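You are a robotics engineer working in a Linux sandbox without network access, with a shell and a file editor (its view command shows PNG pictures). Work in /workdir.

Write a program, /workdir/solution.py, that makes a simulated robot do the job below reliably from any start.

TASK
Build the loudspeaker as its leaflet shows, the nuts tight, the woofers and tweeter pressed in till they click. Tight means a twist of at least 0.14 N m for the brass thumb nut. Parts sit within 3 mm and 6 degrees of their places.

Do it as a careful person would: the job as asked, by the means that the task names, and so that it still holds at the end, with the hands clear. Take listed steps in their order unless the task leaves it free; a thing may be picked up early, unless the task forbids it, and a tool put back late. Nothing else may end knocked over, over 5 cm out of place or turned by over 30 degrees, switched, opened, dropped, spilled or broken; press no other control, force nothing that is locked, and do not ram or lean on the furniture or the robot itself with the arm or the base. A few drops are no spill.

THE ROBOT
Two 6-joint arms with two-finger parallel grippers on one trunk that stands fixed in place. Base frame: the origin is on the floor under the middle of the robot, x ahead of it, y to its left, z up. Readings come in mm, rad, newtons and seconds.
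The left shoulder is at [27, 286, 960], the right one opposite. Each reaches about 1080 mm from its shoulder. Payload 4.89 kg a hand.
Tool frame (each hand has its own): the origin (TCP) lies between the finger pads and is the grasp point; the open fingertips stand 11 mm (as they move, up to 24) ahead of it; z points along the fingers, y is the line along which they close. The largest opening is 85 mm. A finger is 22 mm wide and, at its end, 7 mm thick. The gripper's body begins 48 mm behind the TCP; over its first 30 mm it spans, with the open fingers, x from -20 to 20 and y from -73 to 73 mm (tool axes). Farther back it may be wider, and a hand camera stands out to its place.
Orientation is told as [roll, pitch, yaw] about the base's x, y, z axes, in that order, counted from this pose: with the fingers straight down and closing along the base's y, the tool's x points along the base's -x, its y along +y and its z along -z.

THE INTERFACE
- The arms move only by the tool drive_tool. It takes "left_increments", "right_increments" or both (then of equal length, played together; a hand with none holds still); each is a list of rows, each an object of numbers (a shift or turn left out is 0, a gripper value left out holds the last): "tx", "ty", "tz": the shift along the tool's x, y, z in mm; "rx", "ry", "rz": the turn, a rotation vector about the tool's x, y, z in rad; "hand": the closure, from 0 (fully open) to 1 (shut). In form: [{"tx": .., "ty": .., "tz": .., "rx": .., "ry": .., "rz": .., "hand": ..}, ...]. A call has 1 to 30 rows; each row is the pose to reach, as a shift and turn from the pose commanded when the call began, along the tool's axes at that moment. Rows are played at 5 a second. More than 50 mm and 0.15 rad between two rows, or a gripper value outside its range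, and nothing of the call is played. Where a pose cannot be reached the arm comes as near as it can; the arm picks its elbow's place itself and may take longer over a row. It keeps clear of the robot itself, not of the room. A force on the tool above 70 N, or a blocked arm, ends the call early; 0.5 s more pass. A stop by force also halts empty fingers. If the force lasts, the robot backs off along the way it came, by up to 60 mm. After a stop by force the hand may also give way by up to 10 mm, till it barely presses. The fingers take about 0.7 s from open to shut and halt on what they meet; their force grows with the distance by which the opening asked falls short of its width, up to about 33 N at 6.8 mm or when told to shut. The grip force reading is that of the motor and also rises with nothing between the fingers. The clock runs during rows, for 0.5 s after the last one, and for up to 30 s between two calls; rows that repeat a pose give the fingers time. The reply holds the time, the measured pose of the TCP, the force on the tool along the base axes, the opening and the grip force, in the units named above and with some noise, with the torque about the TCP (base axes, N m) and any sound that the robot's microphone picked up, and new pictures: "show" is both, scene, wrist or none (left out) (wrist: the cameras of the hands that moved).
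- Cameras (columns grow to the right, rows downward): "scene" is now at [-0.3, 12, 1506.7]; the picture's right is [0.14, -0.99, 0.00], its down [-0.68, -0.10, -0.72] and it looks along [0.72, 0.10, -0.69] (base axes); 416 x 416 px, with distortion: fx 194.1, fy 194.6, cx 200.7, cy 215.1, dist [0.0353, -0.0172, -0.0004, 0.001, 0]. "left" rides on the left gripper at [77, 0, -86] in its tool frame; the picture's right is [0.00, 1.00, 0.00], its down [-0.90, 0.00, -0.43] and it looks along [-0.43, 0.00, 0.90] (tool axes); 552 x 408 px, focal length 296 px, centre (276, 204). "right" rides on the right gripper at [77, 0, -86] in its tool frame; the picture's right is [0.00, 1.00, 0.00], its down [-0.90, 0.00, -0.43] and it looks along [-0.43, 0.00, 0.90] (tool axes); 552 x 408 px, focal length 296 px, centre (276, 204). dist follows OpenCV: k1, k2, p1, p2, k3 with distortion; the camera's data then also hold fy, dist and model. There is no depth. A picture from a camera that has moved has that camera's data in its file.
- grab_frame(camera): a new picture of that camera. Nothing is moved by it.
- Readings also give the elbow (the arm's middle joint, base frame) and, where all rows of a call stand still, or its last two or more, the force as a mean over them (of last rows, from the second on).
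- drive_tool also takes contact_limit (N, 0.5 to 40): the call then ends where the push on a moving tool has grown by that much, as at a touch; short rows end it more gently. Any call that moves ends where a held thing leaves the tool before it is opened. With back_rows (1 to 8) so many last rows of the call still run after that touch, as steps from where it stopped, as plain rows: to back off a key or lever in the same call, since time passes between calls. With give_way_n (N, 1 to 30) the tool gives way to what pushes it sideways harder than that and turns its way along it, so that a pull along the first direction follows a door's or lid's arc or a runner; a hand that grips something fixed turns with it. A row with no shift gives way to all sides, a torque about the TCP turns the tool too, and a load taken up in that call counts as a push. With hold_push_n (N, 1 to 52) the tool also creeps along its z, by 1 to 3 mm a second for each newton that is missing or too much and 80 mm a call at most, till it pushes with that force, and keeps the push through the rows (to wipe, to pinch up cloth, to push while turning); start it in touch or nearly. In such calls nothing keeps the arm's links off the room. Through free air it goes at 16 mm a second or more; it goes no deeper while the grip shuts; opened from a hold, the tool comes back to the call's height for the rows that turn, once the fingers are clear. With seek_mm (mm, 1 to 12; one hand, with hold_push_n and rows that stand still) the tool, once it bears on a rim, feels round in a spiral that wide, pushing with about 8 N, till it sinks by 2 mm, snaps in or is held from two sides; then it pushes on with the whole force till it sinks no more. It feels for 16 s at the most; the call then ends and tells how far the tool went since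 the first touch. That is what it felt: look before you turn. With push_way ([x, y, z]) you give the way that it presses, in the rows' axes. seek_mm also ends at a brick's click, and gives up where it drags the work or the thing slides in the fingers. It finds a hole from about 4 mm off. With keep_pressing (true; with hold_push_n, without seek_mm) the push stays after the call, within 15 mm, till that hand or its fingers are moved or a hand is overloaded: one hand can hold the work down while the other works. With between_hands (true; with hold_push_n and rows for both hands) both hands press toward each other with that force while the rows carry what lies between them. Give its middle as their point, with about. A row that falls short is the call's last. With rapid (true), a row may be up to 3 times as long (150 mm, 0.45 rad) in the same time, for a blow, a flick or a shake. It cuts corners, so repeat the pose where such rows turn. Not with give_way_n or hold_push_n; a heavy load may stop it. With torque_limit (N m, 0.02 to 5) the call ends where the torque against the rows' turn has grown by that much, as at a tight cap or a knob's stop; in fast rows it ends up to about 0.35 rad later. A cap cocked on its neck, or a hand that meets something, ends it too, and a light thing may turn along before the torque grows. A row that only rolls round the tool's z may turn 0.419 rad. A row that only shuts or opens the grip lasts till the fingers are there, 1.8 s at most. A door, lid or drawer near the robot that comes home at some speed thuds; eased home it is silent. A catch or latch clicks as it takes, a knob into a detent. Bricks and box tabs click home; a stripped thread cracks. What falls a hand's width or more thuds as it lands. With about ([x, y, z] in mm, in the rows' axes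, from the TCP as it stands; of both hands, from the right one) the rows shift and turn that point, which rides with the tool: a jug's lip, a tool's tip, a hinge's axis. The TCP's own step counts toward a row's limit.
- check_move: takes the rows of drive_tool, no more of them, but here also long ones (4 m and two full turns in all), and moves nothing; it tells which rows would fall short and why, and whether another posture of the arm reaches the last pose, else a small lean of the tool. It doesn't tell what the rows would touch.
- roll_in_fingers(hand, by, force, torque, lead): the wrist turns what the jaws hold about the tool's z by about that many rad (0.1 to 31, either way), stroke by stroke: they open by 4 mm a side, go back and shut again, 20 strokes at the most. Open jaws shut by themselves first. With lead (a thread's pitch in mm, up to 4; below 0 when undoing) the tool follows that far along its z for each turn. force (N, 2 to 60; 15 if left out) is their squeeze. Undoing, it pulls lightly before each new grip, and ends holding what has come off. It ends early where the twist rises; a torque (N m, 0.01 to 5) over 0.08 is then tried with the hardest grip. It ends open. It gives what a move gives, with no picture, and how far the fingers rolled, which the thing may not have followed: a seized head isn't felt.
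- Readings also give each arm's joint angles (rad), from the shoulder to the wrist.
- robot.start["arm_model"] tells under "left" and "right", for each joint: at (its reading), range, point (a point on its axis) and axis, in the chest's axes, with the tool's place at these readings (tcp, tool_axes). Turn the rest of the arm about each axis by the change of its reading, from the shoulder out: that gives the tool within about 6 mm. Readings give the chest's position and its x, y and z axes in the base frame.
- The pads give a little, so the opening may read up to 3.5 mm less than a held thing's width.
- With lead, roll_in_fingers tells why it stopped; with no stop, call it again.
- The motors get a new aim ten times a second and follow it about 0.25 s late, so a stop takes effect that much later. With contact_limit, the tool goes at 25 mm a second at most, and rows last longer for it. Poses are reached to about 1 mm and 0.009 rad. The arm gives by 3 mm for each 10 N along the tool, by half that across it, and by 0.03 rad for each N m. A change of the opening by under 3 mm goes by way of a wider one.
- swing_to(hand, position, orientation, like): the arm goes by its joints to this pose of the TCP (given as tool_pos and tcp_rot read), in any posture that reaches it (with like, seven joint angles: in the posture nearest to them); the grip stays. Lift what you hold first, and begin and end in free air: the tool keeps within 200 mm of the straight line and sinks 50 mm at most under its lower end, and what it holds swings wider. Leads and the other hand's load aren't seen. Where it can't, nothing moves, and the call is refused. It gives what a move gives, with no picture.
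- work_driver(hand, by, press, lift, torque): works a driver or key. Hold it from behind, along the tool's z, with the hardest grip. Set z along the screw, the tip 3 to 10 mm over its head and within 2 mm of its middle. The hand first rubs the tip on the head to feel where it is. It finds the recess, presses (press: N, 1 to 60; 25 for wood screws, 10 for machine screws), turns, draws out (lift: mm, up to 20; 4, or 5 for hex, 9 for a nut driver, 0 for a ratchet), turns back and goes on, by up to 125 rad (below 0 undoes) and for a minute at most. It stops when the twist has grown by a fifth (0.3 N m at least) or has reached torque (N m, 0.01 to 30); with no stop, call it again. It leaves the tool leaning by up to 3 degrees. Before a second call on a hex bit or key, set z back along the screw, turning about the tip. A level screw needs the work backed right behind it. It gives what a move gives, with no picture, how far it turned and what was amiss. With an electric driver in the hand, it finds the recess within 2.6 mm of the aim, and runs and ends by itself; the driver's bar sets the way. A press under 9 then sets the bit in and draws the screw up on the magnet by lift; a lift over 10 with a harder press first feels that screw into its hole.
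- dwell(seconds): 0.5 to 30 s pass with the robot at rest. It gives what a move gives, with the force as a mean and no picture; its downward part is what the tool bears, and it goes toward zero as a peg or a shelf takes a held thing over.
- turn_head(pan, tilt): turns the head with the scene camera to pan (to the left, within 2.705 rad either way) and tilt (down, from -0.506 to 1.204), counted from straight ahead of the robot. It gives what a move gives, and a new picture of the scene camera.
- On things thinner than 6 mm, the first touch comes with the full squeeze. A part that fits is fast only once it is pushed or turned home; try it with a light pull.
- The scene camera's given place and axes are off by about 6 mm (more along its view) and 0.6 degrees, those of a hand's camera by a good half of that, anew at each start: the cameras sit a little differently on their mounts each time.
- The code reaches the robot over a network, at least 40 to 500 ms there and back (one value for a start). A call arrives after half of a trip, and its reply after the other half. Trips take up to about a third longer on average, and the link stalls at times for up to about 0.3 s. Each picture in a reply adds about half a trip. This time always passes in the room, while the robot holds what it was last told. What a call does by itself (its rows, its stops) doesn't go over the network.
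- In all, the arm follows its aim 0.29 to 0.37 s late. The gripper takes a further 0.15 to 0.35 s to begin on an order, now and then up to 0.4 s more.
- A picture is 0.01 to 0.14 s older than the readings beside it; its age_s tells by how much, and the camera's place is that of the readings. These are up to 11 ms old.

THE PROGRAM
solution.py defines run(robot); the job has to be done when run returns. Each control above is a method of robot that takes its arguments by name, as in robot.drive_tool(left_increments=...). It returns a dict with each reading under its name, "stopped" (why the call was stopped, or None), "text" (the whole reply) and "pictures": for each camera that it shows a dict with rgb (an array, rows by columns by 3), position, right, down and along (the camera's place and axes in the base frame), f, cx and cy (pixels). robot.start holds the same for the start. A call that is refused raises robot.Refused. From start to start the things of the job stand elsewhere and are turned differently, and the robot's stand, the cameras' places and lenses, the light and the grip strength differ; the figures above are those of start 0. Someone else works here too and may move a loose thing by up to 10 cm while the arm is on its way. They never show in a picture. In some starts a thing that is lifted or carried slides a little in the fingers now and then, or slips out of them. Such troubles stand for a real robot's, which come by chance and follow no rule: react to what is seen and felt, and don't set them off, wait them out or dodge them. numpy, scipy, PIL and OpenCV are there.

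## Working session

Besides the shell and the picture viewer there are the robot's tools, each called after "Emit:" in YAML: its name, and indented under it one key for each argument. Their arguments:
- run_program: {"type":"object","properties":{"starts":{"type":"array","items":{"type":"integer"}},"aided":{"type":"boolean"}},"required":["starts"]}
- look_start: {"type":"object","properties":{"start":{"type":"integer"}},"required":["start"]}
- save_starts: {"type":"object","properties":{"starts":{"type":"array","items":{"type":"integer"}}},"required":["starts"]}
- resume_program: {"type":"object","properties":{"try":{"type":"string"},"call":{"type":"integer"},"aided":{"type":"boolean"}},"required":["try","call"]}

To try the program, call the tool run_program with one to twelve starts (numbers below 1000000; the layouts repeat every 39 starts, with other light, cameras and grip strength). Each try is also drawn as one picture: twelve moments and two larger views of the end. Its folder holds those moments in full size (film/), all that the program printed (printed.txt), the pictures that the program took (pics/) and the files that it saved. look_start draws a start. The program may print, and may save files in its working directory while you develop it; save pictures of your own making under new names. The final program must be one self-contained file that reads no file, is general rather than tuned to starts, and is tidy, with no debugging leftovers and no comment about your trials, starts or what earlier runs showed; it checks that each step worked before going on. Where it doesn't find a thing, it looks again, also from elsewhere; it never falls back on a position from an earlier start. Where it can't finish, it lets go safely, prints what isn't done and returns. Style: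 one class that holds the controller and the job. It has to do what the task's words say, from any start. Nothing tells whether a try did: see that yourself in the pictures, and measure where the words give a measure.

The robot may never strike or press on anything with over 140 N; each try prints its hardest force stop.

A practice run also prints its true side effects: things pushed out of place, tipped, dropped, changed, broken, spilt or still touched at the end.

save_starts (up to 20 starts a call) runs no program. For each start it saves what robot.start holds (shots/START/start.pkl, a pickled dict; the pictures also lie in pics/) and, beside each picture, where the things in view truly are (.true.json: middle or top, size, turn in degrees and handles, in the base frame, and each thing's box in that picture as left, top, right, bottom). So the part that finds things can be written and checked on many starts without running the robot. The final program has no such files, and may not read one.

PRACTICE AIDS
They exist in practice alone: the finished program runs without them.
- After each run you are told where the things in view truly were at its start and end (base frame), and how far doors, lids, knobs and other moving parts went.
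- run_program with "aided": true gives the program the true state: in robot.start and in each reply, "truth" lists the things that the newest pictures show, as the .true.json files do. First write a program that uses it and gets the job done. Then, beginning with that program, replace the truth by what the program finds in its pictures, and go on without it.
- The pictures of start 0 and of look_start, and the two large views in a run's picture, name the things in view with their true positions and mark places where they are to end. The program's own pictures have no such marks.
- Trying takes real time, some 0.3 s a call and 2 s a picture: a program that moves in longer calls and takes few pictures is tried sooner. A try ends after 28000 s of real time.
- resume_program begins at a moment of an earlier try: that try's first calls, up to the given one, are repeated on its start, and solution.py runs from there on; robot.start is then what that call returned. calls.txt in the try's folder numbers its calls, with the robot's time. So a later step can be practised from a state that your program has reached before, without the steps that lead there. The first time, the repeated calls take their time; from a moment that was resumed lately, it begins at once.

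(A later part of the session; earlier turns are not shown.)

```bash
cd /workdir; cat src/d_vision* src/e_finding*
```

```text
# ---------------------------------------------------------------- fitting things to pictures

def camera_of(picture):
    """The camera's pose, with what is known of the way it sits on its mount."""
    mount = picture.hand.mount
    return compose(picture.tool, (CAMERA_AT + CAMERA_AXES @ mount[:3], CAMERA_AXES @ turn(mount[3:])))


def project(picture, points):
    local = to_local(camera_of(picture), points)
    return local[..., :2] / np.maximum(local[..., 2:], 1.0) * picture.focal + picture.centre


def in_frame(picture, pixels, margin):
    return np.all((pixels > margin) & (pixels < np.array(picture.smooth.shape[1::-1]) - 1 - margin), axis=-1)


def sample(image, pixels):
    pixels = pixels.astype(np.float32)
    return cv2.remap(image, pixels[..., 0], pixels[..., 1], cv2.INTER_LINEAR, borderMode=cv2.BORDER_REPLICATE)


def picture_of(shot, hand, tool, width):
    """A hand camera's picture. Its mask, clear, leaves out the fingers."""
    picture = SimpleNamespace(hand=hand, tool=tool, focal=shot["f"], centre=np.array([shot["cx"], shot["cy"]]) - 0.5,
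                              smooth=cv2.GaussianBlur(shot["rgb"].astype(np.float32), (0, 0), 0.6))
    picture.clear = np.ones(picture.smooth.shape[:2], np.float32)
    for solid in finger_solids(width):
        corners = solid.middle + (solid.half + 1.5) * np.array(list(itertools.product(SIDES, repeat=3)))
        blank_out(picture.clear, picture, to_world(tool, corners))
    return picture


def blank_out(mask, picture, points):
    """Clears the pixels of a mask that the hull of some points covers."""
    points = points[to_local(camera_of(picture), points)[:, 2] > 15]
    if len(points):
        outline = cv2.convexHull(project(picture, points).round().astype(np.int32))
        cv2.fillConvexPoly(mask, outline, 0.0)
        cv2.polylines(mask, [outline], True, 0.0, 4)


def changed(picture, **changes):
    return SimpleNamespace(**{**vars(picture), **changes})


def seen_edges(thing, picture, others=()):
    """Points and tangents, in its own frame, of the edges of a thing that a picture should show."""
    eye = camera_of(picture)[0]
    own_eye = to_local(thing.pose, eye)
    edges = [edge for solid in thing.kind.solids if solid.drawn for edge in solid_edges(solid, own_eye, thing.kind.spacing)]
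    points, tangents = (np.concatenate(part) for part in zip(*edges))
    world = to_world(thing.pose, points)
    pixels = project(picture, world)
    seen = in_frame(picture, pixels, 5) & (sample(picture.clear, pixels[None])[0] > 0.99)
    if seen.any():
        seen &= ~hidden(thing.kind.solids, points, own_eye)
        for other in others:
            seen &= ~hidden(other.kind.solids, to_local(other.pose, world), to_local(other.pose, eye))
    return points[seen], tangents[seen]


def match_edges(pose, picture, edges, reach):
    """Looks across each edge point, within reach pixels, for a step in colour.

    Gives how far off the step lies, how clear it is, and how the point's pixel moves across
    the edge with a shift and turn of the thing, and of the camera.
    """
    camera = camera_of(picture)
    world = to_world(pose, edges[0])
    local, tangents = to_local(camera, world), edges[1] @ pose[1].T @ camera[1]
    flat = local[:, :2] / local[:, 2:]
    along = tangents[:, :2] - flat * tangents[:, 2:]
    along /= np.linalg.norm(along, axis=1, keepdims=True) + 1e-9
    across = along[:, ::-1] * [1, -1]
    steps = np.arange(-reach - 1.0, reach + 1.01, 0.5)
    line = (flat * picture.focal + picture.centre)[:, None] + steps[:, None] * across[:, None]
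    colours = sum(sample(picture.smooth, line + side * along[:, None]) for side in (-1.2, 0.0, 1.2)) / 3
    slope = np.linalg.norm(colours[:, 2:] - colours[:, :-2], axis=-1)
    before, peak, after = slope[:, :-2], slope[:, 1:-1], slope[:, 2:]
    contrast = peak / (colours[:, 2:-2].mean(-1) + 40.0)
    clarity = np.where((peak >= before) & (peak > after), contrast ** 2 / (contrast ** 2 + 0.06 ** 2), 0.0)
    pick = np.arange(len(peak)), (clarity * np.sqrt(np.sqrt(contrast)) * np.exp(-(steps[2:-2] / reach) ** 2)).argmax(1)
    offset = steps[2:-2][pick[1]] + 0.25 * (after - before)[pick] / np.maximum((2 * peak - before - after)[pick], 1e-6)
    gradient = picture.focal / local[:, 2:] * np.column_stack([across, -(across * flat).sum(1)])
    push = gradient @ camera[1].T
    return SimpleNamespace(offset=np.clip(offset, -reach, reach), clarity=clarity[pick], profile=clarity,
                           by_thing=np.hstack([push, np.cross(world - pose[0], push)]),
                           by_camera=-np.hstack([gradient, np.cross(local, gradient)]))


def weights_of(match, reach):
    return match.clarity / (1 + (match.offset / (0.25 * reach)) ** 2) ** 2


def moved(pose, step):
    return pose[0] + step[:3], turn(step[3:]) @ pose[1]


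def pose_gap(a, b):
    return np.concatenate([a[0] - b[0], turn_vector(a[1] @ b[1].T)])


def views_of(thing, pictures, others):
    views = [(picture, seen_edges(thing, picture, others)) for picture in pictures]
    return [(picture, edges) for picture, edges in views if len(edges[0]) > 3]


def sweep(pose, views, spread, reach=30):
    """Tries many poses around one, and gives that whose edges meet most steps in colour."""
    matches = [match_edges(pose, picture, edges, reach) for picture, edges in views]
    profile = np.vstack([match.profile for match in matches]).astype(np.float32)
    rates = np.vstack([match.by_thing for match in matches])
    some = slice(None, None, 1 + len(rates) // 500)
    profile, rates = profile[some], rates[some]
    trials = np.random.default_rng(0).standard_normal((2000, 6)) @ spread.T
    best = np.zeros((1, 6))
    for scale, blur in ((1.0, 5.0), (0.35, 3.0), (0.12, 2.0)):
        soft = np.minimum(cv2.GaussianBlur(profile, (31, 1), blur) * blur * 2.5, 1.0)
        steps = np.resize(best, trials.shape) + scale * trials
        places = np.clip(2 * (steps @ rates.T + reach) + 0.5, 0, soft.shape[1] - 1).astype(int)
        best = steps[np.argsort(-soft[np.arange(len(soft)), places].sum(1))[:20]]
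    return moved(pose, best[0])


def fit(thing, pictures, slack, others=(), axes=np.eye(3), reaches=(3, 3, 2, 2), wide=True):
    """The thing, moved so that its edges lie on those of the pictures.

    slack tells how far it may well shift and turn along the given axes. The result carries seen,
    the number of edge points in view, match, the share of them that was found, and score, which grows with both.
    """
    spread = np.kron(np.eye(2), axes) * slack
    stiffness = np.linalg.inv(spread @ spread.T)
    result = thing_at(thing.kind, thing.pose)
    views = views_of(result, pictures, others)
    if views and wide:
        result.pose = sweep(result.pose, views, spread)
        views = views_of(result, pictures, others)
    for reach in reaches:
        normal, pull = stiffness.copy(), -stiffness @ pose_gap(result.pose, thing.pose)
        for picture, edges in views:
            match = match_edges(result.pose, picture, edges, reach)
            weighted = match.by_thing.T * weights_of(match, reach)
            normal += weighted @ match.by_thing
            pull += weighted @ match.offset
        result.pose = moved(result.pose, np.linalg.solve(normal, pull))
    if views:
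        matches = [match_edges(result.pose, picture, edges, 1.5) for picture, edges in views]
        found = np.concatenate([match.clarity * np.exp(-(match.offset / 1.1) ** 2) for match in matches])
        result.seen = len(found)
        result.match = found.sum() / (len(found) + 12)
        result.score = (found - 0.3).sum() * thing.kind.spacing
    return result


def calibrate(sightings, hands, reaches):
    """Adjusts the cameras' mounts and the things' poses together, by the things' edges.

    Each sighting is a thing, how far it may shift and turn, and its views.
    """
    things = [thing for thing, _, _ in sightings]
    slack = np.concatenate([MOUNT_SLACK, MOUNT_SLACK] + [slack for _, slack, _ in sightings])
    total = np.concatenate([hand.mount for hand in hands] + [np.zeros(6 * len(things))])
    for reach in reaches:
        normal, pull = np.diag(slack ** -2.0), -total / slack ** 2
        for index, (thing, _, views) in enumerate(sightings):
            for picture, edges in views:
                match = match_edges(thing.pose, picture, edges, reach)
                columns = np.concatenate([6 * (picture.hand is hands[1]) + np.arange(6), 12 + 6 * index + np.arange(6)])
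                rates = np.hstack([match.by_camera, match.by_thing])
                weighted = rates.T * weights_of(match, reach)
                normal[np.ix_(columns, columns)] += weighted @ rates
                pull[columns] += weighted @ match.offset
        step = np.linalg.solve(normal, pull)
        total += step
        for hand, change in zip(hands, step.reshape(-1, 6)):
            hand.mount += change
        for thing, change in zip(things, step.reshape(-1, 6)[2:]):
            thing.pose = moved(thing.pose, change)


# ---------------------------------------------------------------- finding things by colour

def tones_of(smooth):
    """Redness, yellowness and brightness, as logarithms."""
    red, green, blue = np.moveaxis(np.log(smooth + 6.0), -1, 0)
    return np.stack([red - green, green - blue, green], -1)


def table_grey(pictures):
    """The tones of the commonest grey in a camera's pictures."""
    tones = np.vstack([tones_of(picture.smooth[:240:4, ::4]).reshape(-1, 3) for picture in pictures])
    tones, grey = tones[tones[:, 2] > 4.1], np.array([0.04, 0.07, 0.0])
    for radius in (0.2, 0.12, 0.07, 0.05, 0.04):
        distances = np.linalg.norm(tones[:, :2] - grey[:2], axis=1)
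        grey = np.median(tones[distances <= max(radius, distances.min())], axis=0)
    return grey


def likeness(picture, colour):
    """How much each pixel looks like a colour, from 0 to 1."""
    def ramp(values, low, high):
        return np.clip((values - low) / (high - low), 0.0, 1.0)

    red, yellow, light = np.moveaxis(tones_of(picture.smooth) - picture.hand.grey, -1, 0)
    tint = np.hypot(red, yellow)
    brass = ramp(yellow - red, 0.22, 0.6) * ramp(red, -0.17, -0.09)
    black = ramp(light, -0.4, -0.75) * ramp(tint, 0.3, 0.15)
    rules = dict(
        brass=lambda: brass, black=lambda: black, driver=lambda: np.maximum(brass, black),
        green=lambda: ramp(red, -0.08, -0.18),
        brown=lambda: ramp(red - 0.6 * yellow, 0.03, 0.09),
        pale=lambda: ramp(tint, 0.22, 0.15) * ramp(light, -0.4, -0.15) * ramp(red + yellow + 0.1 * light, 0.03, 0.07),
        wood=lambda: ramp(yellow, 0.15, 0.25) * ramp(red - 0.6 * yellow, 0.05, 0.02) * ramp(light, -0.9, -0.6))
    return rules[colour]().astype(np.float32)


def plan_grid(centre, half):
    steps = np.arange(-half, half + 1, CELL)
    return np.stack(np.meshgrid(centre[0] + steps, centre[1] + steps), -1)


def region_round(centre, half, bound=None, margin=0.0):
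    """A square grid, and which of its cells are searched: those within a margin of the outline of bound."""
    grid = plan_grid(centre, half)
    searched = np.linalg.norm(grid, axis=-1) < FARTHEST
    return grid, searched & (outside([bound], grid) < margin) if bound else searched


def plan_view(pictures, colour, grid, height, known):
    """For each cell of a level grid: its likeness to a colour, and whether it is seen past the known things."""
    points = np.dstack([grid, np.full(grid.shape[:2], height)])
    total, count = np.zeros((2, *grid.shape[:2]), np.float32)
    for picture in pictures:
        clear, eye = picture.clear.copy(), camera_of(picture)[0]
        for thing in known:
            blank_out(clear, picture, points_of(thing))
        pixels = np.clip(project(picture, points), -9, 9999)
        shown = sample(clear, pixels) * in_frame(picture, pixels, 1)
        shown *= np.linalg.norm(grid - eye[:2], axis=-1) < 1.5 * (eye[2] - height)
        total += shown * sample(likeness(picture, colour), pixels)
        count += shown
    return total / np.maximum(count, 1.0), np.minimum(count, 1.0)


def candidates(kind, patch, pictures, region, known, base):
    """Yields places and yaws at which the colour of a kind stands out as a patch, the clearest first."""
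    grid, searched = region
    half = np.array(patch[:2]) / 2
    alike, seen = plan_view(pictures, kind.colour, grid, base + patch[2], known)
    local = plan_grid((0, 0), CELL * math.ceil((norm(half) + 16) / CELL))
    best, best_yaw = np.full(alike.shape, -1.0), np.zeros(alike.shape)
    for yaw in [0.0] if kind.round else np.arange(0, math.pi, min(0.2, 9 / norm(half))):
        off = np.abs(local @ spin(yaw)[:2, :2])
        beyond = np.linalg.norm(off, axis=-1) - half[0] if kind.round else (off - half).max(-1)
        inner, band = (mask.astype(np.float32) / mask.sum() for mask in (beyond < 0, (beyond > 4) & (beyond < 16)))
        score = cv2.filter2D(alike + 0.3 * (1 - seen), -1, inner) - cv2.filter2D(alike + 0.6 * (1 - seen), -1, band)
        best_yaw[score > best] = yaw
        best = np.maximum(best, score)
    best[~searched | (cv2.filter2D(alike, -1, inner) < 0.1)] = -1.0
    while best.max() > 0.08:
        cell = np.unravel_index(best.argmax(), best.shape)
        yield grid[cell], best_yaw[cell]
        best[np.linalg.norm(grid - grid[cell], axis=-1) < 0.9 * half.max() + 6] = -1.0


def level_slack(shift, swing):
    """How far a thing that stands level may shift and turn."""
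    return np.array([shift, shift, 0.01, 1e-4, 1e-4, swing])


def swing_of(kind, shift):
    """The turn about its own z that goes with a shift."""
    return 1e-4 if kind.round else shift / kind.radius


def refit(thing, pictures, others, shift=1.5):
    """Fits a thing anew near its pose. One that stands level stays so."""
    swing = swing_of(thing.kind, shift)
    slack = level_slack(shift, swing) if is_level(thing) else np.array([shift, shift, shift, 0.06, 0.06, swing])
    return fit(thing, pictures, slack, others, thing.pose[1])


def is_level(thing):
    return tilt_of(thing.pose[1]) < 0.01


def plausible(thing, others):
    """Whether a thing could lie so: clear of all others, and leaning on one of them unless it lies by itself."""
    gaps = [gap(thing, other) for other in others]
    tilts = [tilt_of(pose[1]) for pose in ways_up(thing)]
    steady = any(abs(tilt - rest) < 0.2 for tilt in tilts for rest in (0.0, *thing.kind.lying))
    propped = any(space < 4 and points_of(other)[:, 2].max() > lowest(thing) + 3 for space, other in zip(gaps, others))
    return min(gaps, default=0.0) > -2.5 and (steady or propped)


def settle(kind, place, yaw, pictures, others, base):
    """The thing of a kind that best explains the pictures near a place, however it lies there."""
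    pictures = [picture for picture in pictures
                if in_frame(picture, project(picture, np.array([*place, base + kind.middle[2]])), -kind.radius)]
    pictures.sort(key=lambda picture: norm(picture.tool[0] - [*place, base]))
    others = [other for other in others if norm(other.pose[0][:2] - place) < other.kind.radius + kind.radius + 70]
    shift = 3.0 + kind.radius / 25
    swing = swing_of(kind, shift)
    yaws = (yaw, yaw + math.pi / 2) if kind is PAD else (yaw,)

    def tried(level, rot, slack, count=None):
        return fit(thing_at(kind, resting(kind, place, base + level, rot)), pictures[:count], slack, others, rot)

    def best_of(things):
        sound = [thing for thing in things if thing.match and base - 4 < lowest(thing) < base + max(kind.rests) + 6]
        sound.sort(key=lambda thing: -thing.score)
        return next((thing for thing in sound if kind.rests == (0,) or plausible(thing, others)), thing_at(kind, None))

    upright = best_of([tried(level, spin(yaw), level_slack(shift, swing)) for level in kind.rests for yaw in yaws])
    if kind.rests == (0,):
        return upright
    lean = min(0.13, 8 / kind.radius)
    tilted = [tried(np.median(kind.rests), spin(yaw), np.array([shift, shift, 4, lean, lean, swing])) for yaw in yaws]
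    tilts = [tilt for tilt in kind.lying + kind.leaning if upright.match < 0.7 or tilt > 3]
    if kind.round:
        rots = [spin(heading) @ turn([0, tilt, 0]) for tilt in tilts for heading in ALL_ROUND[::3 if tilt < 3 else 24]]
    else:
        rots = [spin(yaw + k * math.pi / 2) @ turn(side * tilt * axis) for tilt in tilts for k in (0, 1)
                for axis in np.eye(3)[:2 if tilt < 3 else 1] for side in SIDES[:2 if tilt < 3 else 1]]
    lying = best_of([tried(4, rot, np.array([shift, shift, shift, 0.2, 0.2, swing]), 2) for rot in rots])
    tilted += [refit(lying, pictures, others)] if lying.match else []
    tilted = best_of(tilted)
    if tilted.match:
        tilted = best_of([tilted, refit(tilted, pictures, others)])
    return tilted if tilted.match and tilted.score > 1.08 * upright.score else upright


def find(kind, pictures, region, known, wanted, fixtures=(), base=TABLE):
    """Up to so many things of a kind that the pictures show in a region, apart from the known ones."""
    found = []
    for place, yaw in (candidate for patch in kind.patches for candidate in itertools.islice(
            candidates(kind, patch, pictures, region, known, base), wanted and wanted + 3)):
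        if all(norm(place - middle_of(thing)[:2]) > kind.radius for thing in found if thing.match > 0.55):
            thing = settle(kind, place, yaw, pictures, [*known, *fixtures], base)
            if thing.match > kind.least:
                found.append(thing)
        if sum(thing.match > 0.68 for thing in found) >= wanted:
            break
    return distinct(found)[:wanted]


def distinct(things):
    """The things, best seen first, but for those that lie where a better one does."""
    things = sorted(things, key=lambda thing: -thing.match)
    return [thing for index, thing in enumerate(things)
            if all(norm(middle_of(thing) - middle_of(other)) > thing.kind.radius for other in things[:index])]


def on_table(picture, table):
    """The picture without what it shows past the table's edges."""
    beyond = np.ones_like(picture.clear)
    blank_out(beyond, picture, points_of(table))
    return changed(picture, clear=picture.clear * (1 - cv2.dilate(beyond, np.ones((11, 11)))))


def find_table(boards, pictures, others):
    """The table top, whose front edge runs along before the two boards; None if it is not seen there."""
    right, left = sorted((board.pose[0] for board in boards), key=lambda centre: math.atan2(centre[1], centre[0]))
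    rot = spin(math.atan2(right[0] - left[0], left[1] - right[1]))
    guesses = [thing_at(TABLE_TOP, ((left + right) / 2 + rot @ (-205, aside, 0), rot)) for aside in (-35, 0, 35)]
    table = max((fit(guess, pictures, [12, 14, 0.01, 1e-4, 1e-4, 0.03], others, rot, (8, 5, 3, 2)) for guess in guesses),
                key=lambda table: table.score)
    return table if table.match > LEAST_MATCH else None
```

```bash
cd /workdir; cat src/f_planning*
```

```text
# ---------------------------------------------------------------- planning

def gap(a, b):
    """The least distance between two things, counted up to 15 mm."""
    least = 15.0
    for one, other in ((a, b), (b, a)):
        points = to_local(one.pose, points_of(other))
        points = points[np.all(np.abs(points - one.kind.middle) < one.kind.half + least, axis=1)]
        if len(points):
            least = min(least, *(solid_distance(solid, points).min() for solid in one.kind.solids))
    return least


def room_for(poses, width, things):
    """How near the gripper comes to any of the things on its way through some poses."""
    return min((gap(gripper_at(pose, width), thing) for pose in poses for thing in things), default=15.0)


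def above_ground(thing, boards):
    return min([lowest(thing) - TABLE] + [gap(thing, board) for board in boards])


def backed_off(pose, distance):
    return shifted(pose, -distance * pose[1][:, 2])


def way_out(pose):
    """The poses through which the hand leaves a grip: back along its axis, then up."""
    return [pose, backed_off(pose, HOVER / 2)] + [shifted(backed_off(pose, HOVER), rise * UP) for rise in (0, 25, 50)]


def cheapest(options, extra_cost):
    """The (cost, option) pair whose cost and extra cost add up to least. An infinite extra cost rules one out."""
    best_cost, best = math.inf, None
    for cost, option in sorted(options, key=lambda pair: pair[0]):
        if cost >= best_cost:
            break
        cost += extra_cost(option)
        if cost < best_cost:
            best_cost, best = cost, option
    return best


def crowding(room, least):
    """The cost of having little room."""
    return math.inf if room < least else max(0.0, 8.0 - room) / 4


def strain(hand, pose):
    """The cost of a tool pose for an arm. A small roll keeps the camera on the robot's side."""
    arm = arm_state(hand, pose)
    return 0.1 * arm.roll ** 2 + max(0.0, 25.0 - arm.spare) / 50 if reachable(hand, pose) else math.inf


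def seated(kind, cabinet, seat):
    return thing_at(kind, compose(cabinet.pose, flat_pose(*seat)))


def seat_tools(hand, kind, hold, cabinet, seat):
    """The tool poses, each with its cost, in which a hand can bring a part to a seat."""
    edge = np.array([-np.sign(seat[0]) * kind.half[0], 0.0, 0.0])
    tipped = turn([0.0, -np.sign(seat[0]) * kind.lean, 0.0])
    pose = compose(seated(kind, cabinet, seat).pose, (edge - tipped @ edge, tipped))
    tools = [compose(pose, compose(flat_pose(0, 0, 0, yaw), hold)) for yaw in (ALL_ROUND if kind.round else ALONG_Y)]
    return [(strain(hand, tool), tool) for tool in tools
            if reachable(hand, tool) and reachable(hand, shifted(tool, (kind.entry + 10) * UP))]


def top_opening(part):
    return part.kind.top if tilt_of(part.pose[1]) < 0.2 else 0.0


def top_tool(part, rot):
    """The tool's pose with the fingertips on a part."""
    return np.append(middle_of(part)[:2], points_of(part)[:, 2].max() + tip_length(top_opening(part))), rot


def anyhow(_hand, _hold):
    return True


def plan_grasp(hands, thing, obstacles, boards, serves):
    """The best way to take a part, or None. serves tells whether a hand with a hold could seat it at once."""
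    options = []
    for hand, pose, grip in itertools.product(hands, ways_up(thing), thing.kind.grips):
        tool = compose(pose, grip.hold)
        tilt = tilt_of(tool[1] @ FINGERS_DOWN)
        if tilt > STEEPEST or not reachable(hand, tool) or not reachable(hand, backed_off(tool, HOVER)):
            continue
        direct = grip.fitting and tilt < 0.35 and serves(hand, grip.hold)
        askew = tilt_of(grip.stance) + max(0.0, abs(grip.pitch) - STEEPEST)  # how far from upright it would be set down
        cost = strain(hand, tool) + 2 * abs(tool[1][2, 1]) + (0 if direct else 4 + 2 * math.hypot(tilt, grip.pitch) + 6 * askew)
        options += [(cost + rise / 3 + (14 - play) / 12,
                     SimpleNamespace(hand=hand, pose=pose, tool=shifted(tool, rise * UP), width=grip.width,
                                     opening=grip.width + play, stance=grip.stance, direct=direct))
                    for rise in (0.0, 1.5, 3.0, 4.5) for play in (14, 8)]

    def extra_cost(grasp):
        if min(above_ground(gripper_at(grasp.tool, width), boards) for width in (grasp.width, grasp.opening)) < 0.8:
            return math.inf
        if room_for([grasp.tool], grasp.opening, [thing]) < 1.0:
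            return math.inf
        return crowding(room_for(way_out(grasp.tool), grasp.opening, obstacles), 1.0)

    return cheapest(options, extra_cost)


def standing_rot(load):
    """How a held part is turned when it is as near to its stance as the wrist easily brings it."""
    tilt = yaw_and_tilt(load.stance @ load.hold[1] @ FINGERS_DOWN)[1]
    return turn((EASY_LEAN / norm(tilt) - 1) * tilt) @ load.stance if norm(tilt) > STEEPEST else load.stance


def depth_on(table, places):
    """How far places lie behind the table's front edge."""
    return (places[..., :2] - table.pose[0][:2]) @ table.pose[1][:2, 0]


def free_spots(kind, table, boards, obstacles):
    """Level places (x, y, z) with room for a part, and how much room each has."""
    places = plan_grid(middle_of(table), 600)[::4, ::4].reshape(-1, 2)
    radius = norm(kind.half[:1 if kind.round else 2])
    off_boards = np.array([outside([board], places) for board in boards])
    room = np.min([outside([thing], places) for thing in obstacles], axis=0) - radius
    free = ((outside([table], places) < -radius - 20) & (depth_on(table, places) < WORK_DEPTH - radius)
            & np.all(np.abs(off_boards) > radius + 6, axis=0) & (room > 18))
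    levels = np.where(off_boards.min(0) < 0, TABLE + 2 * BOARD.half[2], TABLE)
    return np.column_stack([places, levels])[free], room[free]


def slid(pose, shift, swing, share=1.0):
    return pose[0] + share * np.append(shift, 0.0), spin(share * swing) @ pose[1]


def footprint_gaps(places, rot, points):
    """For each place of the cabinet, how far each point lies from its footprint."""
    off = np.abs((points[None, :, :2] - places[:, None]) @ rot[:2, :2]) - CABINET.half[:2]
    return np.linalg.norm(np.maximum(off, 0.0), axis=-1)


def seats_in_reach(hands, cabinet):
    return all(any(seat_tools(hand, kind, kind.grips[0].hold, cabinet, seat) for hand in hands)
               for kind in LEAFLET_ORDER for seat in kind.seats)


def reach_cost(hands, places, rot, parts):
    """For each place of the cabinet, about how many parts would have to change hands on their way to it."""
    cost = np.zeros(len(places))
    for kind in LEAFLET_ORDER:
        for seat in kind.seats:
            sites = np.column_stack([places, np.zeros(len(places))]) + rot @ seat
            reached = np.array([within_reach(hand, sites) for hand in hands])
            cost += 50 * ~reached.any(0)
            for part in of_kind(parts, kind):
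                centre = middle_of(part)
                taken = [hand is nearer_hand(hands, centre) or bool(within_reach(hand, centre, -25)) for hand in hands]
                cost += (20 if kind.stand else 1) / kind.count * ~reached[taken].any(0)
    return cost


def plan_slide(hands, cabinet, table, boards, parts):
    """Where the cabinet had best stand, how a hand slides it there, and which parts are in the way."""
    start, rot = cabinet.pose[0][:2], cabinet.pose[1]
    shifts = plan_grid((0, 0), 240)[::5, ::5].reshape(-1, 2)
    edges = np.vstack([points_of(board)[::3] for board in boards])
    edges = edges[np.linalg.norm(edges[:, :2] - start, axis=1) < 400]
    margin = min(8.0, footprint_gaps(start[None], rot, edges).min() - 0.5)
    middles = np.array([middle_of(part) for part in parts])
    berths = np.array([part.kind.radius + (12 if part.kind.round else 22) for part in parts])
    fixed = np.array([part.kind.stand is not None for part in parts])
    deepest = max(WORK_DEPTH, depth_on(table, points_of(cabinet)).max())
    options = [(reach_cost(hands, start[None], rot, parts)[0], None)]
    for swing in np.arange(-10, 11) * 0.15:
        corners = CABINET.half[:2] * list(itertools.product(SIDES, SIDES)) @ (spin(swing) @ rot)[:2, :2].T
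        depths = depth_on(table, start + shifts[:, None] + corners)
        ways = shifts[(depths.min(1) > 2) & (depths.max(1) < deepest)]
        blocking = np.zeros((len(ways), len(parts)), bool)
        for share in np.linspace(1.0, 0.125, 8):
            places, turned = start + share * ways, spin(share * swing) @ rot
            blocking |= (footprint_gaps(places, turned, middles) < berths) & ~fixed
            clear = footprint_gaps(places, turned, edges).min(1, initial=99) > max(margin * share, 0.1)
            ways, blocking = ways[clear], blocking[clear]
        costs = (reach_cost(hands, start + ways, spin(swing) @ rot, parts) + blocking.sum(1)
                 + 1.2 + np.linalg.norm(ways, axis=1) / 300 + abs(swing) / 2)
        options += [(cost, SimpleNamespace(shift=way, swing=swing, blocking=list(itertools.compress(parts, mask))))
                    for cost, way, mask in zip(costs, ways, blocking)]

    def extra_cost(slide):
        if slide is None:
            return 0.0
        count = math.ceil(max(norm(slide.shift) / 10, abs(slide.swing) / 0.05, 1))
        slide.poses = [slid(cabinet.pose, slide.shift, slide.swing, k / count) for k in range(count + 1)]
        holds = [(max(strain(hand, compose(pose, grip.hold)) for pose in slide.poses) + norm(grip.hold[0][:2]) / 100,
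                  (hand, grip.hold)) for hand in hands for grip in CABINET.grips]
        cost, (slide.hand, slide.hold) = min(holds, key=lambda pair: pair[0])
        return 0.0 if cost < math.inf else cost

    return cheapest(options, extra_cost)
```

```bash
cd /workdir; head -c 29000 src/g_builder*
```

```text
# ---------------------------------------------------------------- the job

class SpeakerBuilder:
    """Drives the robot through the job. One hand works while the other is parked.

    A step that goes wrong raises RuntimeError; persist then clears the hand, looks round and tries anew.
    """

    def __init__(self, robot):
        self.robot = robot
        self.readings = dict(robot.start)
        self.facing = robot.start["head pan, tilt"][0]
        self.sounds = []
        wall = compose(flat_pose(0, 0, 0, self.facing), flat_pose(0, 560, 0))
        self.hands = [hand_of("left", 1, wall), hand_of("right", -1, wall)]
        self.hand = self.hands[1]
        self.load = None
        self.cabinet = self.table = None
        self.boards, self.stands, self.loose = [], [], []
        self.filled = []

    # ------------------------------------------------------------ what is known

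    @property
    def tool(self):
        rot = Rotation.from_euler("xyz", self.readings[f"{self.hand.name}_tcp_rot"]).as_matrix()
        return np.array(self.readings[f"{self.hand.name}_tool_pos"], float), rot @ FINGERS_DOWN

    @property
    def width(self):
        return self.readings[f"{self.hand.name}_grip_width"]

    def carried(self, tool):
        """The load as it is with the tool in a pose."""
        return thing_at(self.load.kind, compose(tool, inverse(self.load.hold)))

    def fitted(self):
        """The fitted parts, but for those that have become part of the closed cabinet."""
        return [seated(kind, self.cabinet, seat) for kind, seat in self.filled if kind.round or self.cabinet.kind is CABINET]

    def on_floor(self, part):
        """Whether a loose part lies flat inside the cabinet."""
        return (outside([self.cabinet], middle_of(part)) < 0 and abs(part.pose[1][2, 2]) > 0.98
                and lowest(part) < TABLE + FLOOR + 3)

    def hands_in_turn(self):
        return [self.hand, *without(self.hands, self.hand)]

    def empty_seats(self, kind):
        return [seat for seat in kind.seats if all(seat is not other for _, other in self.filled)]

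    def missing(self, kind):
        """How many parts of a kind are neither fitted nor known to lie somewhere."""
        return len(self.empty_seats(kind)) - len(of_kind(self.loose, kind))

    def obstacles(self, but=None):
        return without([self.cabinet, *self.fitted(), *self.loose, *self.stands], but)

    # ------------------------------------------------------------ moving

    def command(self, control, **arguments):
        try:
            reply = control(**arguments)
        except self.robot.Refused as refusal:
            raise RuntimeError(f"the robot refused: {refusal}") from refusal
        self.readings.update(reply)
        self.sounds += re.findall("snap|pop", " ".join(re.findall("heard: (.*)", reply["text"])))
        if self.load and self.width < self.load.width - 3.5:
            name, self.load = self.load.kind.name, None
            raise RuntimeError(f"the {name} slipped out of the fingers")
        return reply

    def play(self, rows, **options):
        return self.command(self.robot.drive_tool, **{f"{self.hand.name}_increments": rows}, **options)["stopped"]

    def drive(self, poses, **options):
        """Takes the tool through some poses, and tells why it stopped early, if it did."""
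        for first in range(0, len(poses), 24):
            here = inverse(self.tool)
            stopped = self.play([row_of(compose(here, pose)) for pose in poses[first:first + 24]], **options)
            if stopped:
                return stopped
        return None

    def follow(self, poses, exact=False):
        """A move through free air. An exact one is corrected if the readings are off its last pose."""
        stopped = self.drive(poses + poses[-1:])
        for _ in range(2):
            if not stopped and (1.0 if exact else 5.0) < norm(self.tool[0] - poses[-1][0]) < 30:
                stopped = self.drive(poses[-1:] * 2)
        if stopped or norm(self.tool[0] - poses[-1][0]) > 8:
            raise RuntimeError(f"the {self.hand.name} arm did not get where it was sent")

    def move(self, goal, step=12.0, exact=False):
        self.follow(route(self.hand, self.tool, goal, step), exact)

    def feel(self, goal, limit, step=2.5, via=()):
        """Creeps toward a pose until the push has grown by limit. Tells whether it did."""
        poses = [*via, *route(self.hand, via[-1] if via else self.tool, goal, step), goal]
        return bool(self.drive(poses, contact_limit=limit))

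    def close_in(self, tool, what):
        """Goes down round something that is to be gripped."""
        self.move(backed_off(tool, HOVER - 5), exact=True)
        if self.feel(tool, 3.0, 4.0) and norm(self.tool[0] - tool[0]) > 2.5:
            raise RuntimeError(f"the fingers met something on their way to the {what}")

    def set_width(self, width):
        self.play([{"hand": float(np.clip(1 - width / OPEN, 0, 1))}] * 2)

    def headroom(self, pose):
        """How far the hand and its load are above the height at which they pass over everything."""
        things = [gripper_at(pose, 0)] + ([self.carried(pose)] if self.load else [])
        return min(map(lowest, things)) - CLEAR_HEIGHT

    def raised(self, pose):
        return pulled_in(self.hand, shifted(pose, max(0.0, -self.headroom(pose)) * UP))

    def travel(self, goal, exact=False):
        """Goes up, across and down to a pose."""
        start, end = self.raised(self.tool), self.raised(goal)
        across = [self.raised(pose) for pose in route(self.hand, start, end, 36)]
        self.follow(route(self.hand, self.tool, start, 24) + across + route(self.hand, end, goal, 24), exact)

    def withdraw(self, distance=HOVER):
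        tool = self.tool
        self.follow([pulled_in(self.hand, backed_off(tool, back)) if back > 15 else backed_off(tool, back)
                     for back in (3, *np.linspace(8, distance, math.ceil(distance / 12)))])

    def park(self):
        bearing = self.facing - 0.2 if self.hand.side > 0 else -0.1
        self.travel((self.hand.shoulder + spin(bearing) @ (370, 0, 140), FINGERS_DOWN))

    def use(self, hand):
        if hand is not self.hand:
            self.park()
            self.hand = hand

    def use_for(self, place):
        """Changes hands if the one in use does not reach a place."""
        if not within_reach(self.hand, place):
            self.use(nearer_hand(self.hands, place))

    # ------------------------------------------------------------ looking

    def shoot(self):
        shot = self.command(self.robot.grab_frame, camera=self.hand.name)["pictures"][self.hand.name]
        picture = picture_of(shot, self.hand, self.tool, self.width)
        if self.load:
            blank_out(picture.clear, picture, points_of(self.carried(self.tool)))
        return picture

    def look(self, target, distance, swings=(-0.8, 0.8), lean=0.45):
        """Pictures of a place, one for each swing from the arm's own heading, as near to that as the arm gets."""
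        def barred(view):
            pose = viewing_pose(target, *view)
            return 0.0 if reachable(self.hand, pose, 10) and self.headroom(pose) >= 0 else math.inf

        if not self.load and self.width < OPEN - 2:
            self.set_width(OPEN)
        pictures = []
        for swing in swings:
            heading = heading_to(self.hand, target) + swing
            view = cheapest([(abs(aside) + 2 * abs(tip - lean) + back / 150, (distance + back, heading + aside, tip))
                             for aside in np.arange(-6, 7) * 0.2 for tip in np.arange(0.05, 1.0, 0.1)
                             for back in (0, 30, 60, 120, 200, 300)], barred)
            if view:
                self.travel(viewing_pose(target, *view))
                pictures.append(self.shoot())
        return pictures

    def survey(self, variant):
        """Pictures of the whole table. Each variant takes them from other places."""
        aside, swing = ((0.0, 0.0), (0.14, 0.9), (-0.14, -0.9))[variant]
        bearings = self.facing + aside + np.linspace(0.52, -0.6, 5)
        sites = [spin(bearing) @ [distance, 0, TABLE]
                 for distance, ring_order in ((690, bearings), (950, bearings[::-1])) for bearing in ring_order]
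        pictures = []
        for hand in self.hands_in_turn():
            for site in (site for site in sites if nearer_hand(self.hands, site) is hand):
                self.use(hand)
                pictures += self.look(site, 390, [swing], 0.35)
        return pictures

    def calibrate(self, pictures):
        """Learns each camera's colour cast and how it sits on its mount, from its fingers and the things found."""
        sightings = []
        for hand in self.hands:
            own = [picture for picture in pictures if picture.hand is hand]
            if own:
                hand.grey = table_grey(own)
                mean = changed(own[0], tool=AT_REST, clear=np.ones_like(own[0].clear),
                               smooth=np.mean([picture.smooth for picture in own], axis=0))
                fingers = thing_at(OPEN_FINGERS, AT_REST)
                hand.mount[:3] -= fit(fingers, [mean], [5, 5, 5, 1e-4, 1e-4, 1e-4]).pose[0] @ CAMERA_AXES
                sightings.append((fingers, np.array([0.1, 0.05, 0.2, 1e-4, 1e-4, 1e-4]), views_of(fingers, [mean], ())))
        things = [self.cabinet, *self.loose] if self.cabinet else []
        for reaches in ((6, 6, 5, 5, 4, 4), (3, 3, 2, 2, 2, 2)) if things else ():
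            calibrate(sightings + [(thing, level_slack(9, 0.1), views_of(thing, pictures, without(things, thing)))
                                   for thing in things if is_level(thing) and thing.kind is not PAD], self.hands, reaches)

    def get_bearings(self):
        """Finds the cabinet, the two boards and the loose parts."""
        self.use(self.hands[0])
        pictures = []
        for variant in range(3):
            pictures += self.survey(variant)
            if not self.cabinet:
                self.calibrate(pictures)
                found = find(CABINET, pictures, region_round(spin(self.facing) @ [830, 0, 0], 480), [], 1)
                if not found:
                    continue
                self.cabinet = found[0]
                for hand in self.hands_in_turn():
                    self.use(hand)
                    pictures += self.look(middle_of(self.cabinet), 270, (-1.0, 1.0))
                self.calibrate(pictures)
            centre = self.cabinet.pose[0]
            self.loose += find(BAFFLE, pictures, region_round(centre, 690), self.obstacles(), self.missing(BAFFLE))
            self.boards = find(BOARD, pictures, region_round(centre, 690, self.cabinet, 380), self.obstacles(), 2)
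            self.table = len(self.boards) == 2 and find_table(self.boards, pictures, self.obstacles())
            if self.table:
                for hand in self.hands:
                    hand.wall = compose(self.table.pose, flat_pose(0, TABLE_TOP.half[1], 0))
                self.take_stock(pictures, centre, 690)
                self.calibrate(pictures)
                if variant or not any(map(self.missing, LEAFLET_ORDER)):
                    self.stands = [thing_at(part.kind.stand, part.pose) for part in self.loose if part.kind.stand]
                    return
        raise RuntimeError("the cabinet and the boards with its parts were not found")

    def take_stock(self, pictures, centre, half):
        """Forgets the loose parts that new pictures do not bear out, and finds missing ones round a place."""
        for part in self.loose:
            check = refit(part, pictures, self.obstacles(part))
            if check.seen > 50 and check.match < 0.3:
                self.loose = without(self.loose, part)
        around = region_round(centre, half, self.table, -5)
        within = region_round(centre, half, self.cabinet)
        levels = (FLOOR, 30, 74) if self.cabinet.kind is CABINET else (83, 60)
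        for kind in filter(self.missing, SEARCH_ORDER):
            wanted = self.missing(kind)
            found = find(kind, [on_table(picture, self.table) for picture in pictures], around,
                         [self.cabinet, *self.loose], wanted, self.boards + self.stands)
            found = [part for part in found if part.match > 0.62 or depth_on(self.table, middle_of(part)) < WORK_DEPTH + 15]
            for level in levels if sum(part.match > 0.68 for part in found) < wanted else ():
                found += find(kind, pictures, within, self.fitted() + self.loose, wanted, [self.cabinet], TABLE + level)
            self.loose += distinct(found)[:wanted]

    def search(self, kind):
        """Looks the table over until a part of a kind turns up."""
        for variant in range(3):
            pictures = self.survey(variant)
            self.track_cabinet(pictures)
            self.take_stock(pictures, self.cabinet.pose[0], 690)
            if of_kind(self.loose, kind):
                return
        raise RuntimeError(f"no {kind.name} is to be seen")

    def inspect(self, part):
        """Finds a part anew from near by, also if it was moved. Gives it with the pictures that show it."""
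        for _ in range(3):
            centre, kind = middle_of(part), part.kind
            self.use(nearer_hand(self.hands, centre))
            pictures = self.look(centre, 215 + kind.radius / 2)
            known = self.loose = without(self.loose, part)
            self.loose = list(known)
            self.take_stock(pictures, centre, 3 * round((130 + kind.radius) / 3))
            found = [new for new in of_kind(self.loose, kind) if all(new is not old for old in known)]
            if not found:
                break
            part = min(found, key=lambda new: norm(middle_of(new) - centre))
            if norm(middle_of(part) - centre) < 30:
                return part, pictures
        raise RuntimeError(f"the {part.kind.name} is not where it was")

    def track_cabinet(self, pictures):
        """Fits the cabinet to new pictures, and looks for it if they do not show it where it stood."""
        found = refit(self.cabinet, pictures, self.fitted() + self.loose, 3.0)
        for distance, swings in ((380, (-0.6, 0.6)), (480, (-1.2, 0.0, 1.2))):
            if found.match > LEAST_MATCH:
                break
            pictures = self.look(middle_of(self.cabinet), distance, swings)
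            found = (find(self.cabinet.kind, pictures, region_round(self.cabinet.pose[0], 330), [], 1) or [found])[0]
        if found.match < LEAST_MATCH:
            raise RuntimeError("the cabinet is not to be seen")
        old = yaw_of(self.cabinet.pose[1])
        self.cabinet.pose = flat_pose(*found.pose[0][:2], TABLE, old + wrap(yaw_of(found.pose[1]) - old, math.pi))

    def peek(self, tool):
        """Updates the cabinet's pose from a pose of the tool over it, following it if it was moved. Gives the picture."""
        vantage = compose(inverse(self.cabinet.pose), tool)
        for _ in range(3):
            before = self.cabinet.pose
            self.travel(self.raised(compose(before, vantage)))
            picture = self.shoot()
            self.track_cabinet([picture])
            if norm(self.cabinet.pose[0] - before[0]) < 10:
                break
        return picture

    def measure_load(self, picture):
        """Sees whether the load has slid in the fingers, and takes that into account."""
        tool = picture.tool
        picture.clear[:] = 1.0
        held, fingers = self.carried(tool), [gripper_at(tool, self.load.width, whole=False)]
        still = fit(held, [picture], [0.7, 0.1, 0.7, 0.003, 0.02, 0.003], fingers, tool[1], wide=False)
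        sunk = [thing_at(held.kind, shifted(held.pose, -drop * UP)) for drop in (0, 4, 8, 12)]
        slid = max((fit(guess, [picture], [2.5, 0.1, 2.5, 0.003, 0.1, 0.003], fingers, tool[1]) for guess in sunk),
                   key=lambda thing: thing.score)
        if slid.match > max(0.5, still.match + 0.07):
            self.load.hold = compose(inverse(slid.pose), tool)

    # ------------------------------------------------------------ handling

    def pick(self, part, serves):
        """Takes a part up. Tells whether the grip suits the seat, as judged by serves."""
        for _ in range(3):
            part, pictures = self.inspect(part)
            others = self.obstacles(part)
            grasp = plan_grasp(self.hands, part, others, self.boards, serves)
            if not grasp:
                raise RuntimeError(f"there is no way to grip the {part.kind.name}")
            part.pose = grasp.pose
            hold = compose(inverse(part.pose), grasp.tool)
            self.use(grasp.hand)
            self.set_width(grasp.opening)
            self.travel(backed_off(grasp.tool, HOVER))
            pictures.append(self.shoot())
            check = refit(part, pictures[-1:], others, 0.8)
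            if check.match > 0.35 and norm(middle_of(check) - middle_of(part)) < 2.5:
                break
        else:
            raise RuntimeError(f"the {part.kind.name} does not stay where it is seen")
        part.pose = refit(part, pictures, others, 0.8).pose
        tool = compose(part.pose, hold)
        self.close_in(tool, part.kind.name)
        self.set_width(0)
        if not -3.5 < self.width - grasp.width < 2.5:
            raise RuntimeError(f"the fingers did not close on the {part.kind.name} as they should")
        self.loose = without(self.loose, part)
        off_centre = to_local(tool, self.tool[0]) * [1, 0, 1]  # the fingers have centred the part between them
        self.load = SimpleNamespace(kind=part.kind, width=self.width, taken_at=self.tool, stance=grasp.stance,
                                    hold=compose(hold, (off_centre, np.eye(3))))
        rise = max(25.0, TABLE + 80 - lowest(part)) if outside([self.cabinet], middle_of(part)) < 0 else 25.0
        self.follow([pulled_in(self.hand, shifted(self.tool, z * UP)) if z > 15 else shifted(self.tool, z * UP)
                     for z in (2, 5, *np.arange(10, rise + 8, 8))])
        return grasp.direct

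    def make_room(self, part):
        """If the fingers cannot get at a part, sets a neighbour aside, or drags the part off the cabinet's walls."""
        def can_take(thing, ignoring=None):
            return plan_grasp(self.hands, thing, without(self.obstacles(thing), ignoring), self.boards, anyhow)

        if can_take(part):
            return
        for other in without(self.loose, part):
            if other.kind is not BAFFLE and can_take(part, other) and can_take(other):
                self.set_aside(other, [thing_at(other.kind, other.pose)])
                return
        place = to_local(self.cabinet.pose, middle_of(part))[:2]
        beyond = place - np.clip(place, -CABINET.half[:2], CABINET.half[:2])
        if self.on_floor(part):
            self.drag(part, self.cabinet.pose[1][:, :2] @ ((46 * np.sign(place[0]), 0) - place))
        elif 0 < norm(beyond) < 70:
            self.drag(part, self.cabinet.pose[1][:, :2] @ (30 * unit(beyond)))

    def drag(self, part, shift):
        """Shifts a part under the fingertips."""
        self.use_for(part.pose[0])
        tools = [top_tool(part, spin(yaw) @ FINGERS_DOWN) for yaw in ALL_ROUND]
        tool = cheapest([(strain(self.hand, tool) + norm(turn_vector(tool[1] @ self.tool[1].T)), tool) for tool in tools],
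                        lambda tool: crowding(room_for([tool], top_opening(part), [self.cabinet]), 0.0))
        if not tool:
            raise RuntimeError(f"the fingertips do not get at the {part.kind.name}")
        self.travel(self.raised(tool))
        self.touch_top(part)
        goal = shifted(self.tool, shift * [1, 1, 0])
        self.play([{}] * 3, hold_push_n=3.5)
        self.drive(route(self.hand, self.tool, goal, max(0.7, norm(shift) / 20)) + [goal], hold_push_n=3.5)
        part.pose = shifted(part.pose, shift * [1, 1, 0])
        self.withdraw(60)

    def lower(self, goal):
        """Lowers the load to its seat, with small nudges where it catches. Tells whether it went in."""
        kind, part = self.load.kind, self.carried(goal)
        height = kind.entry + 13
        for x, y, way in NUDGES:
            aim = compose(compose(part.pose, flat_pose(x, y, 0, 0 if kind.round else way / kind.radius)), self.load.hold)
            bottom, above = shifted(aim, (kind.proud - 4) * UP), shifted(aim, (height + 3) * UP)
            self.feel(bottom, 2.5, 1.7, via=[shifted(self.tool, 3 * UP), above, above])
            if kind.proud + 2 < self.tool[0][2] - goal[0][2] < kind.catch - 3:
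                self.feel(shifted(self.tool, (bottom[0][2] - self.tool[0][2]) * UP), 7.0)
            height = self.tool[0][2] - goal[0][2]
            if height < (kind.proud + kind.catch) / 2 - 1:
                return True
            if height > min(kind.catch + 7.5, kind.entry + 3.5):
                break
        self.move(shifted(self.tool, (kind.entry + 16 - height) * UP), 6.0)
        return False

    def release(self, play=10.0):
        load, self.load = self.load, None
        self.set_width(load.width + play)

    def resting_tool(self, serves, keep_out):
        """The tool's pose that stands the load on its rails or a free spot, where it can be taken as serves asks."""
        kind, hold, obstacles = self.load.kind, self.load.hold, self.obstacles()

        def tool_for(poses):
            tools = [compose(pose, hold) for pose in poses]
            return cheapest([(strain(self.hand, tool), tool) for tool in tools if reachable(self.hand, backed_off(tool, HOVER))],
                            lambda tool: crowding(room_for(way_out(tool), self.load.width + 10, obstacles), 1.0))

        def tool_at(spot):
            return tool_for([resting(kind, spot, spot[2], spin(yaw) @ standing_rot(self.load)) for yaw in ALL_ROUND])

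        def unfit(spot):
            tool = tool_at(spot)
            grasp = tool and plan_grasp(self.hands, self.carried(tool), obstacles, self.boards, serves)
            if not grasp:
                return math.inf
            return 1.0 if takers and is_level(self.carried(tool)) and not grasp.direct else 0.0

        if kind is BAFFLE:
            return tool_for([compose(rails.pose, flat_pose(0, 0, 0, yaw))
                             for rails in of_kind(self.stands, kind.stand) for yaw in ALONG_Y])
        takers = [hand for hand in self.hands if serves(hand, kind.grips[0].hold)]
        spots, room = free_spots(kind, self.table, self.boards, [*obstacles, *keep_out])
        costs = (np.maximum(0, 60 - room) / 25 + np.linalg.norm(spots - self.cabinet.pose[0], axis=1) / 250
                 + 2 * ~within_reach(self.hand, spots, -15)
                 + 9 * ~np.any([within_reach(hand, spots) for hand in takers or self.hands], axis=0))
        spot = cheapest(zip(costs, spots), unfit)
        return None if spot is None else tool_at(spot)

    def set_down(self, serves=anyhow, keep_out=()):
        """Stands the load where it is easy to take again, clear of some things if it can, or else where it was."""
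        self.travel(self.raised(self.tool))
        self.measure_load(self.shoot())
        goal = self.resting_tool(serves, keep_out) or self.resting_tool(serves, ()) or self.load.taken_at
        self.travel(pulled_in(self.hand, shifted(goal, 28 * UP)))
        self.feel(shifted(goal, -5 * UP), 2.5, 1.7, via=[shifted(goal, 18 * UP)])
        if self.tool[0][2] > goal[0][2] + 18:
            raise RuntimeError(f"something is in the way of the {self.load.kind.name}")
        self.loose.append(self.carried(goal))
        self.release()
        self.withdraw()

    def set_aside(self, part, keep_out):
        """Moves a loose part clear of some things."""
        def serves(hand, _):
            return any(reachable(hand, (spot + 30 * UP, FINGERS_DOWN)) for spot in spots)

        spots = free_spots(part.kind, self.table, self.boards, [*self.obstacles(part), *keep_out])[0]
        self.pick(part, serves)
        self.set_down(serves, keep_out)

    # ------------------------------------------------------------ the steps

    def place_cabinet(self):
        """Slides the cabinet to where the hands reach its seats, clearing its way first."""
        for _ in range(8):
            self.use(nearer_hand(self.hands, self.cabinet.pose[0]))
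            pictures = self.look(middle_of(self.cabinet), 330, (-0.5, 0.5))
            self.track_cabinet(pictures)
            self.take_stock(pictures, self.cabinet.pose[0], 300)
            slide = plan_slide(self.hands, self.cabinet, self.table, self.boards, self.loose)
            if not slide:
                return
            for part in slide.blocking:
                self.set_aside(part, [thing_at(CABINET, pose) for pose in slide.poses])
            if not slide.blocking:
                self.slide_cabinet(slide)
        raise RuntimeError("the cabinet could not be brought within reach")

    def slide_cabinet(self, slide):
        self.use(slide.hand)
        self.set_width(28)
        self.travel(shifted(compose(self.cabinet.pose, slide.hold), HOVER * UP))
        self.track_cabinet([self.shoot()])
        if norm(self.cabinet.pose[0] - slide.poses[0][0]) > 4:
            return
        self.close_in(compose(self.cabinet.pose, slide.hold), "cabinet's wall")
        self.set_width(0)
        if not 8 < self.width < 15:
            raise RuntimeError("the fingers did not close on the cabinet's wall")
        try:
            self.follow([compose(pose, slide.hold) for pose in slide.poses])
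        finally:
            pose = compose(self.tool, inverse(slide.hold))
            self.cabinet.pose = flat_pose(*pose[0][:2], TABLE, yaw_of(pose[1]))
        self.set_width(28)
        self.withdraw()

    def fetch(self, kind):
        """Takes up a part of a kind in a grip that suits one of its empty seats, and gives that seat."""
        def effort(pair):
            centre, site = middle_of(pair[0]), to_world(self.cabinet.pose, pair[1])
            hands = [hand for hand in self.hands if within_reach(hand, site)]
            return not any(within_reach(hand, centre, -25) for hand in hands), len(hands), norm(centre - site)

        def serves(hand, hold):
            return bool(seat_tools(hand, kind, hold, self.cabinet, seat))

        for _ in range(6):
            if not of_kind(self.loose, kind):
                self.search(kind)
            part, seat = min(itertools.product(of_kind(self.loose, kind), self.empty_seats(kind)), key=effort)
            self.make_room(part)
            if self.pick(part, serves):
                return seat
            self.set_down(serves)
        raise RuntimeError(f"no grip on a {kind.name} suits its seat")

    def seat_tool(self, seat):
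        """The best pose of the tool with the load at a seat."""
        others = [self.cabinet, *self.fitted()]
        tools = seat_tools(self.hand, self.load.kind, self.load.hold, self.cabinet, seat)
        goal = cheapest([(cost + norm(turn_vector(tool[1] @ self.tool[1].T)) / 8, tool) for cost, tool in tools],
                        lambda tool: crowding(room_for([backed_off(tool, 3)], self.load.width + 8, others), 0.0))
        if not goal:
            raise RuntimeError(f"the {self.load.kind.name} cannot be brought to its seat as it is held")
        return goal

    def insert(self, seat):
        """Brings the load over its seat, takes aim and lowers it in."""
        kind, tool = self.load.kind, self.seat_tool(seat)
        x, y, _ = to_local(self.cabinet.pose, self.tool[0]) / np.where(seat, seat, 1)
        if kind is NUT and max(x, y) < 0.9:  # a nut goes by way of a corner, not across the baffle's holes
            self.travel(self.raised((to_world(self.cabinet.pose, np.multiply(seat, (-1, 1, 1) if x < y else (1, -1, 1))), tool[1])))
        self.measure_load(self.peek(compose(tool, PAST) if kind is BAFFLE else tool))
        self.travel(shifted(self.seat_tool(seat), (kind.entry + 15) * UP))
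        if not self.lower(self.seat_tool(seat)):
            raise RuntimeError(f"the {kind.name} does not go into its seat")

    def tighten(self, seat):
        """Spins the nut that rests on a stud down until it is tight."""
        tight = compose(seated(NUT, self.cabinet, seat).pose, NUT.grips[0].hold)[0]
        for _ in range(8):
            self.move((tight + 2 * UP, upright(self.tool[1])), 3.0, exact=True)
            reply = self.command(self.robot.roll_in_fingers, hand=self.hand.name, by=31, torque=NUT_TORQUE, lead=NUT_PITCH)
            if self.width < NUT.grips[0].width:
                raise RuntimeError("the thumb nut is not on its stud")
            if "rose to the torque" in reply["text"]:
                return
        raise RuntimeError("the thumb nut does not get tight")

    def touch_top(self, part):
        """Sets the fingertips on a part. Gives the pose that the tool has if the part is where it is thought to be."""
        opening, on_top = top_opening(part)
```

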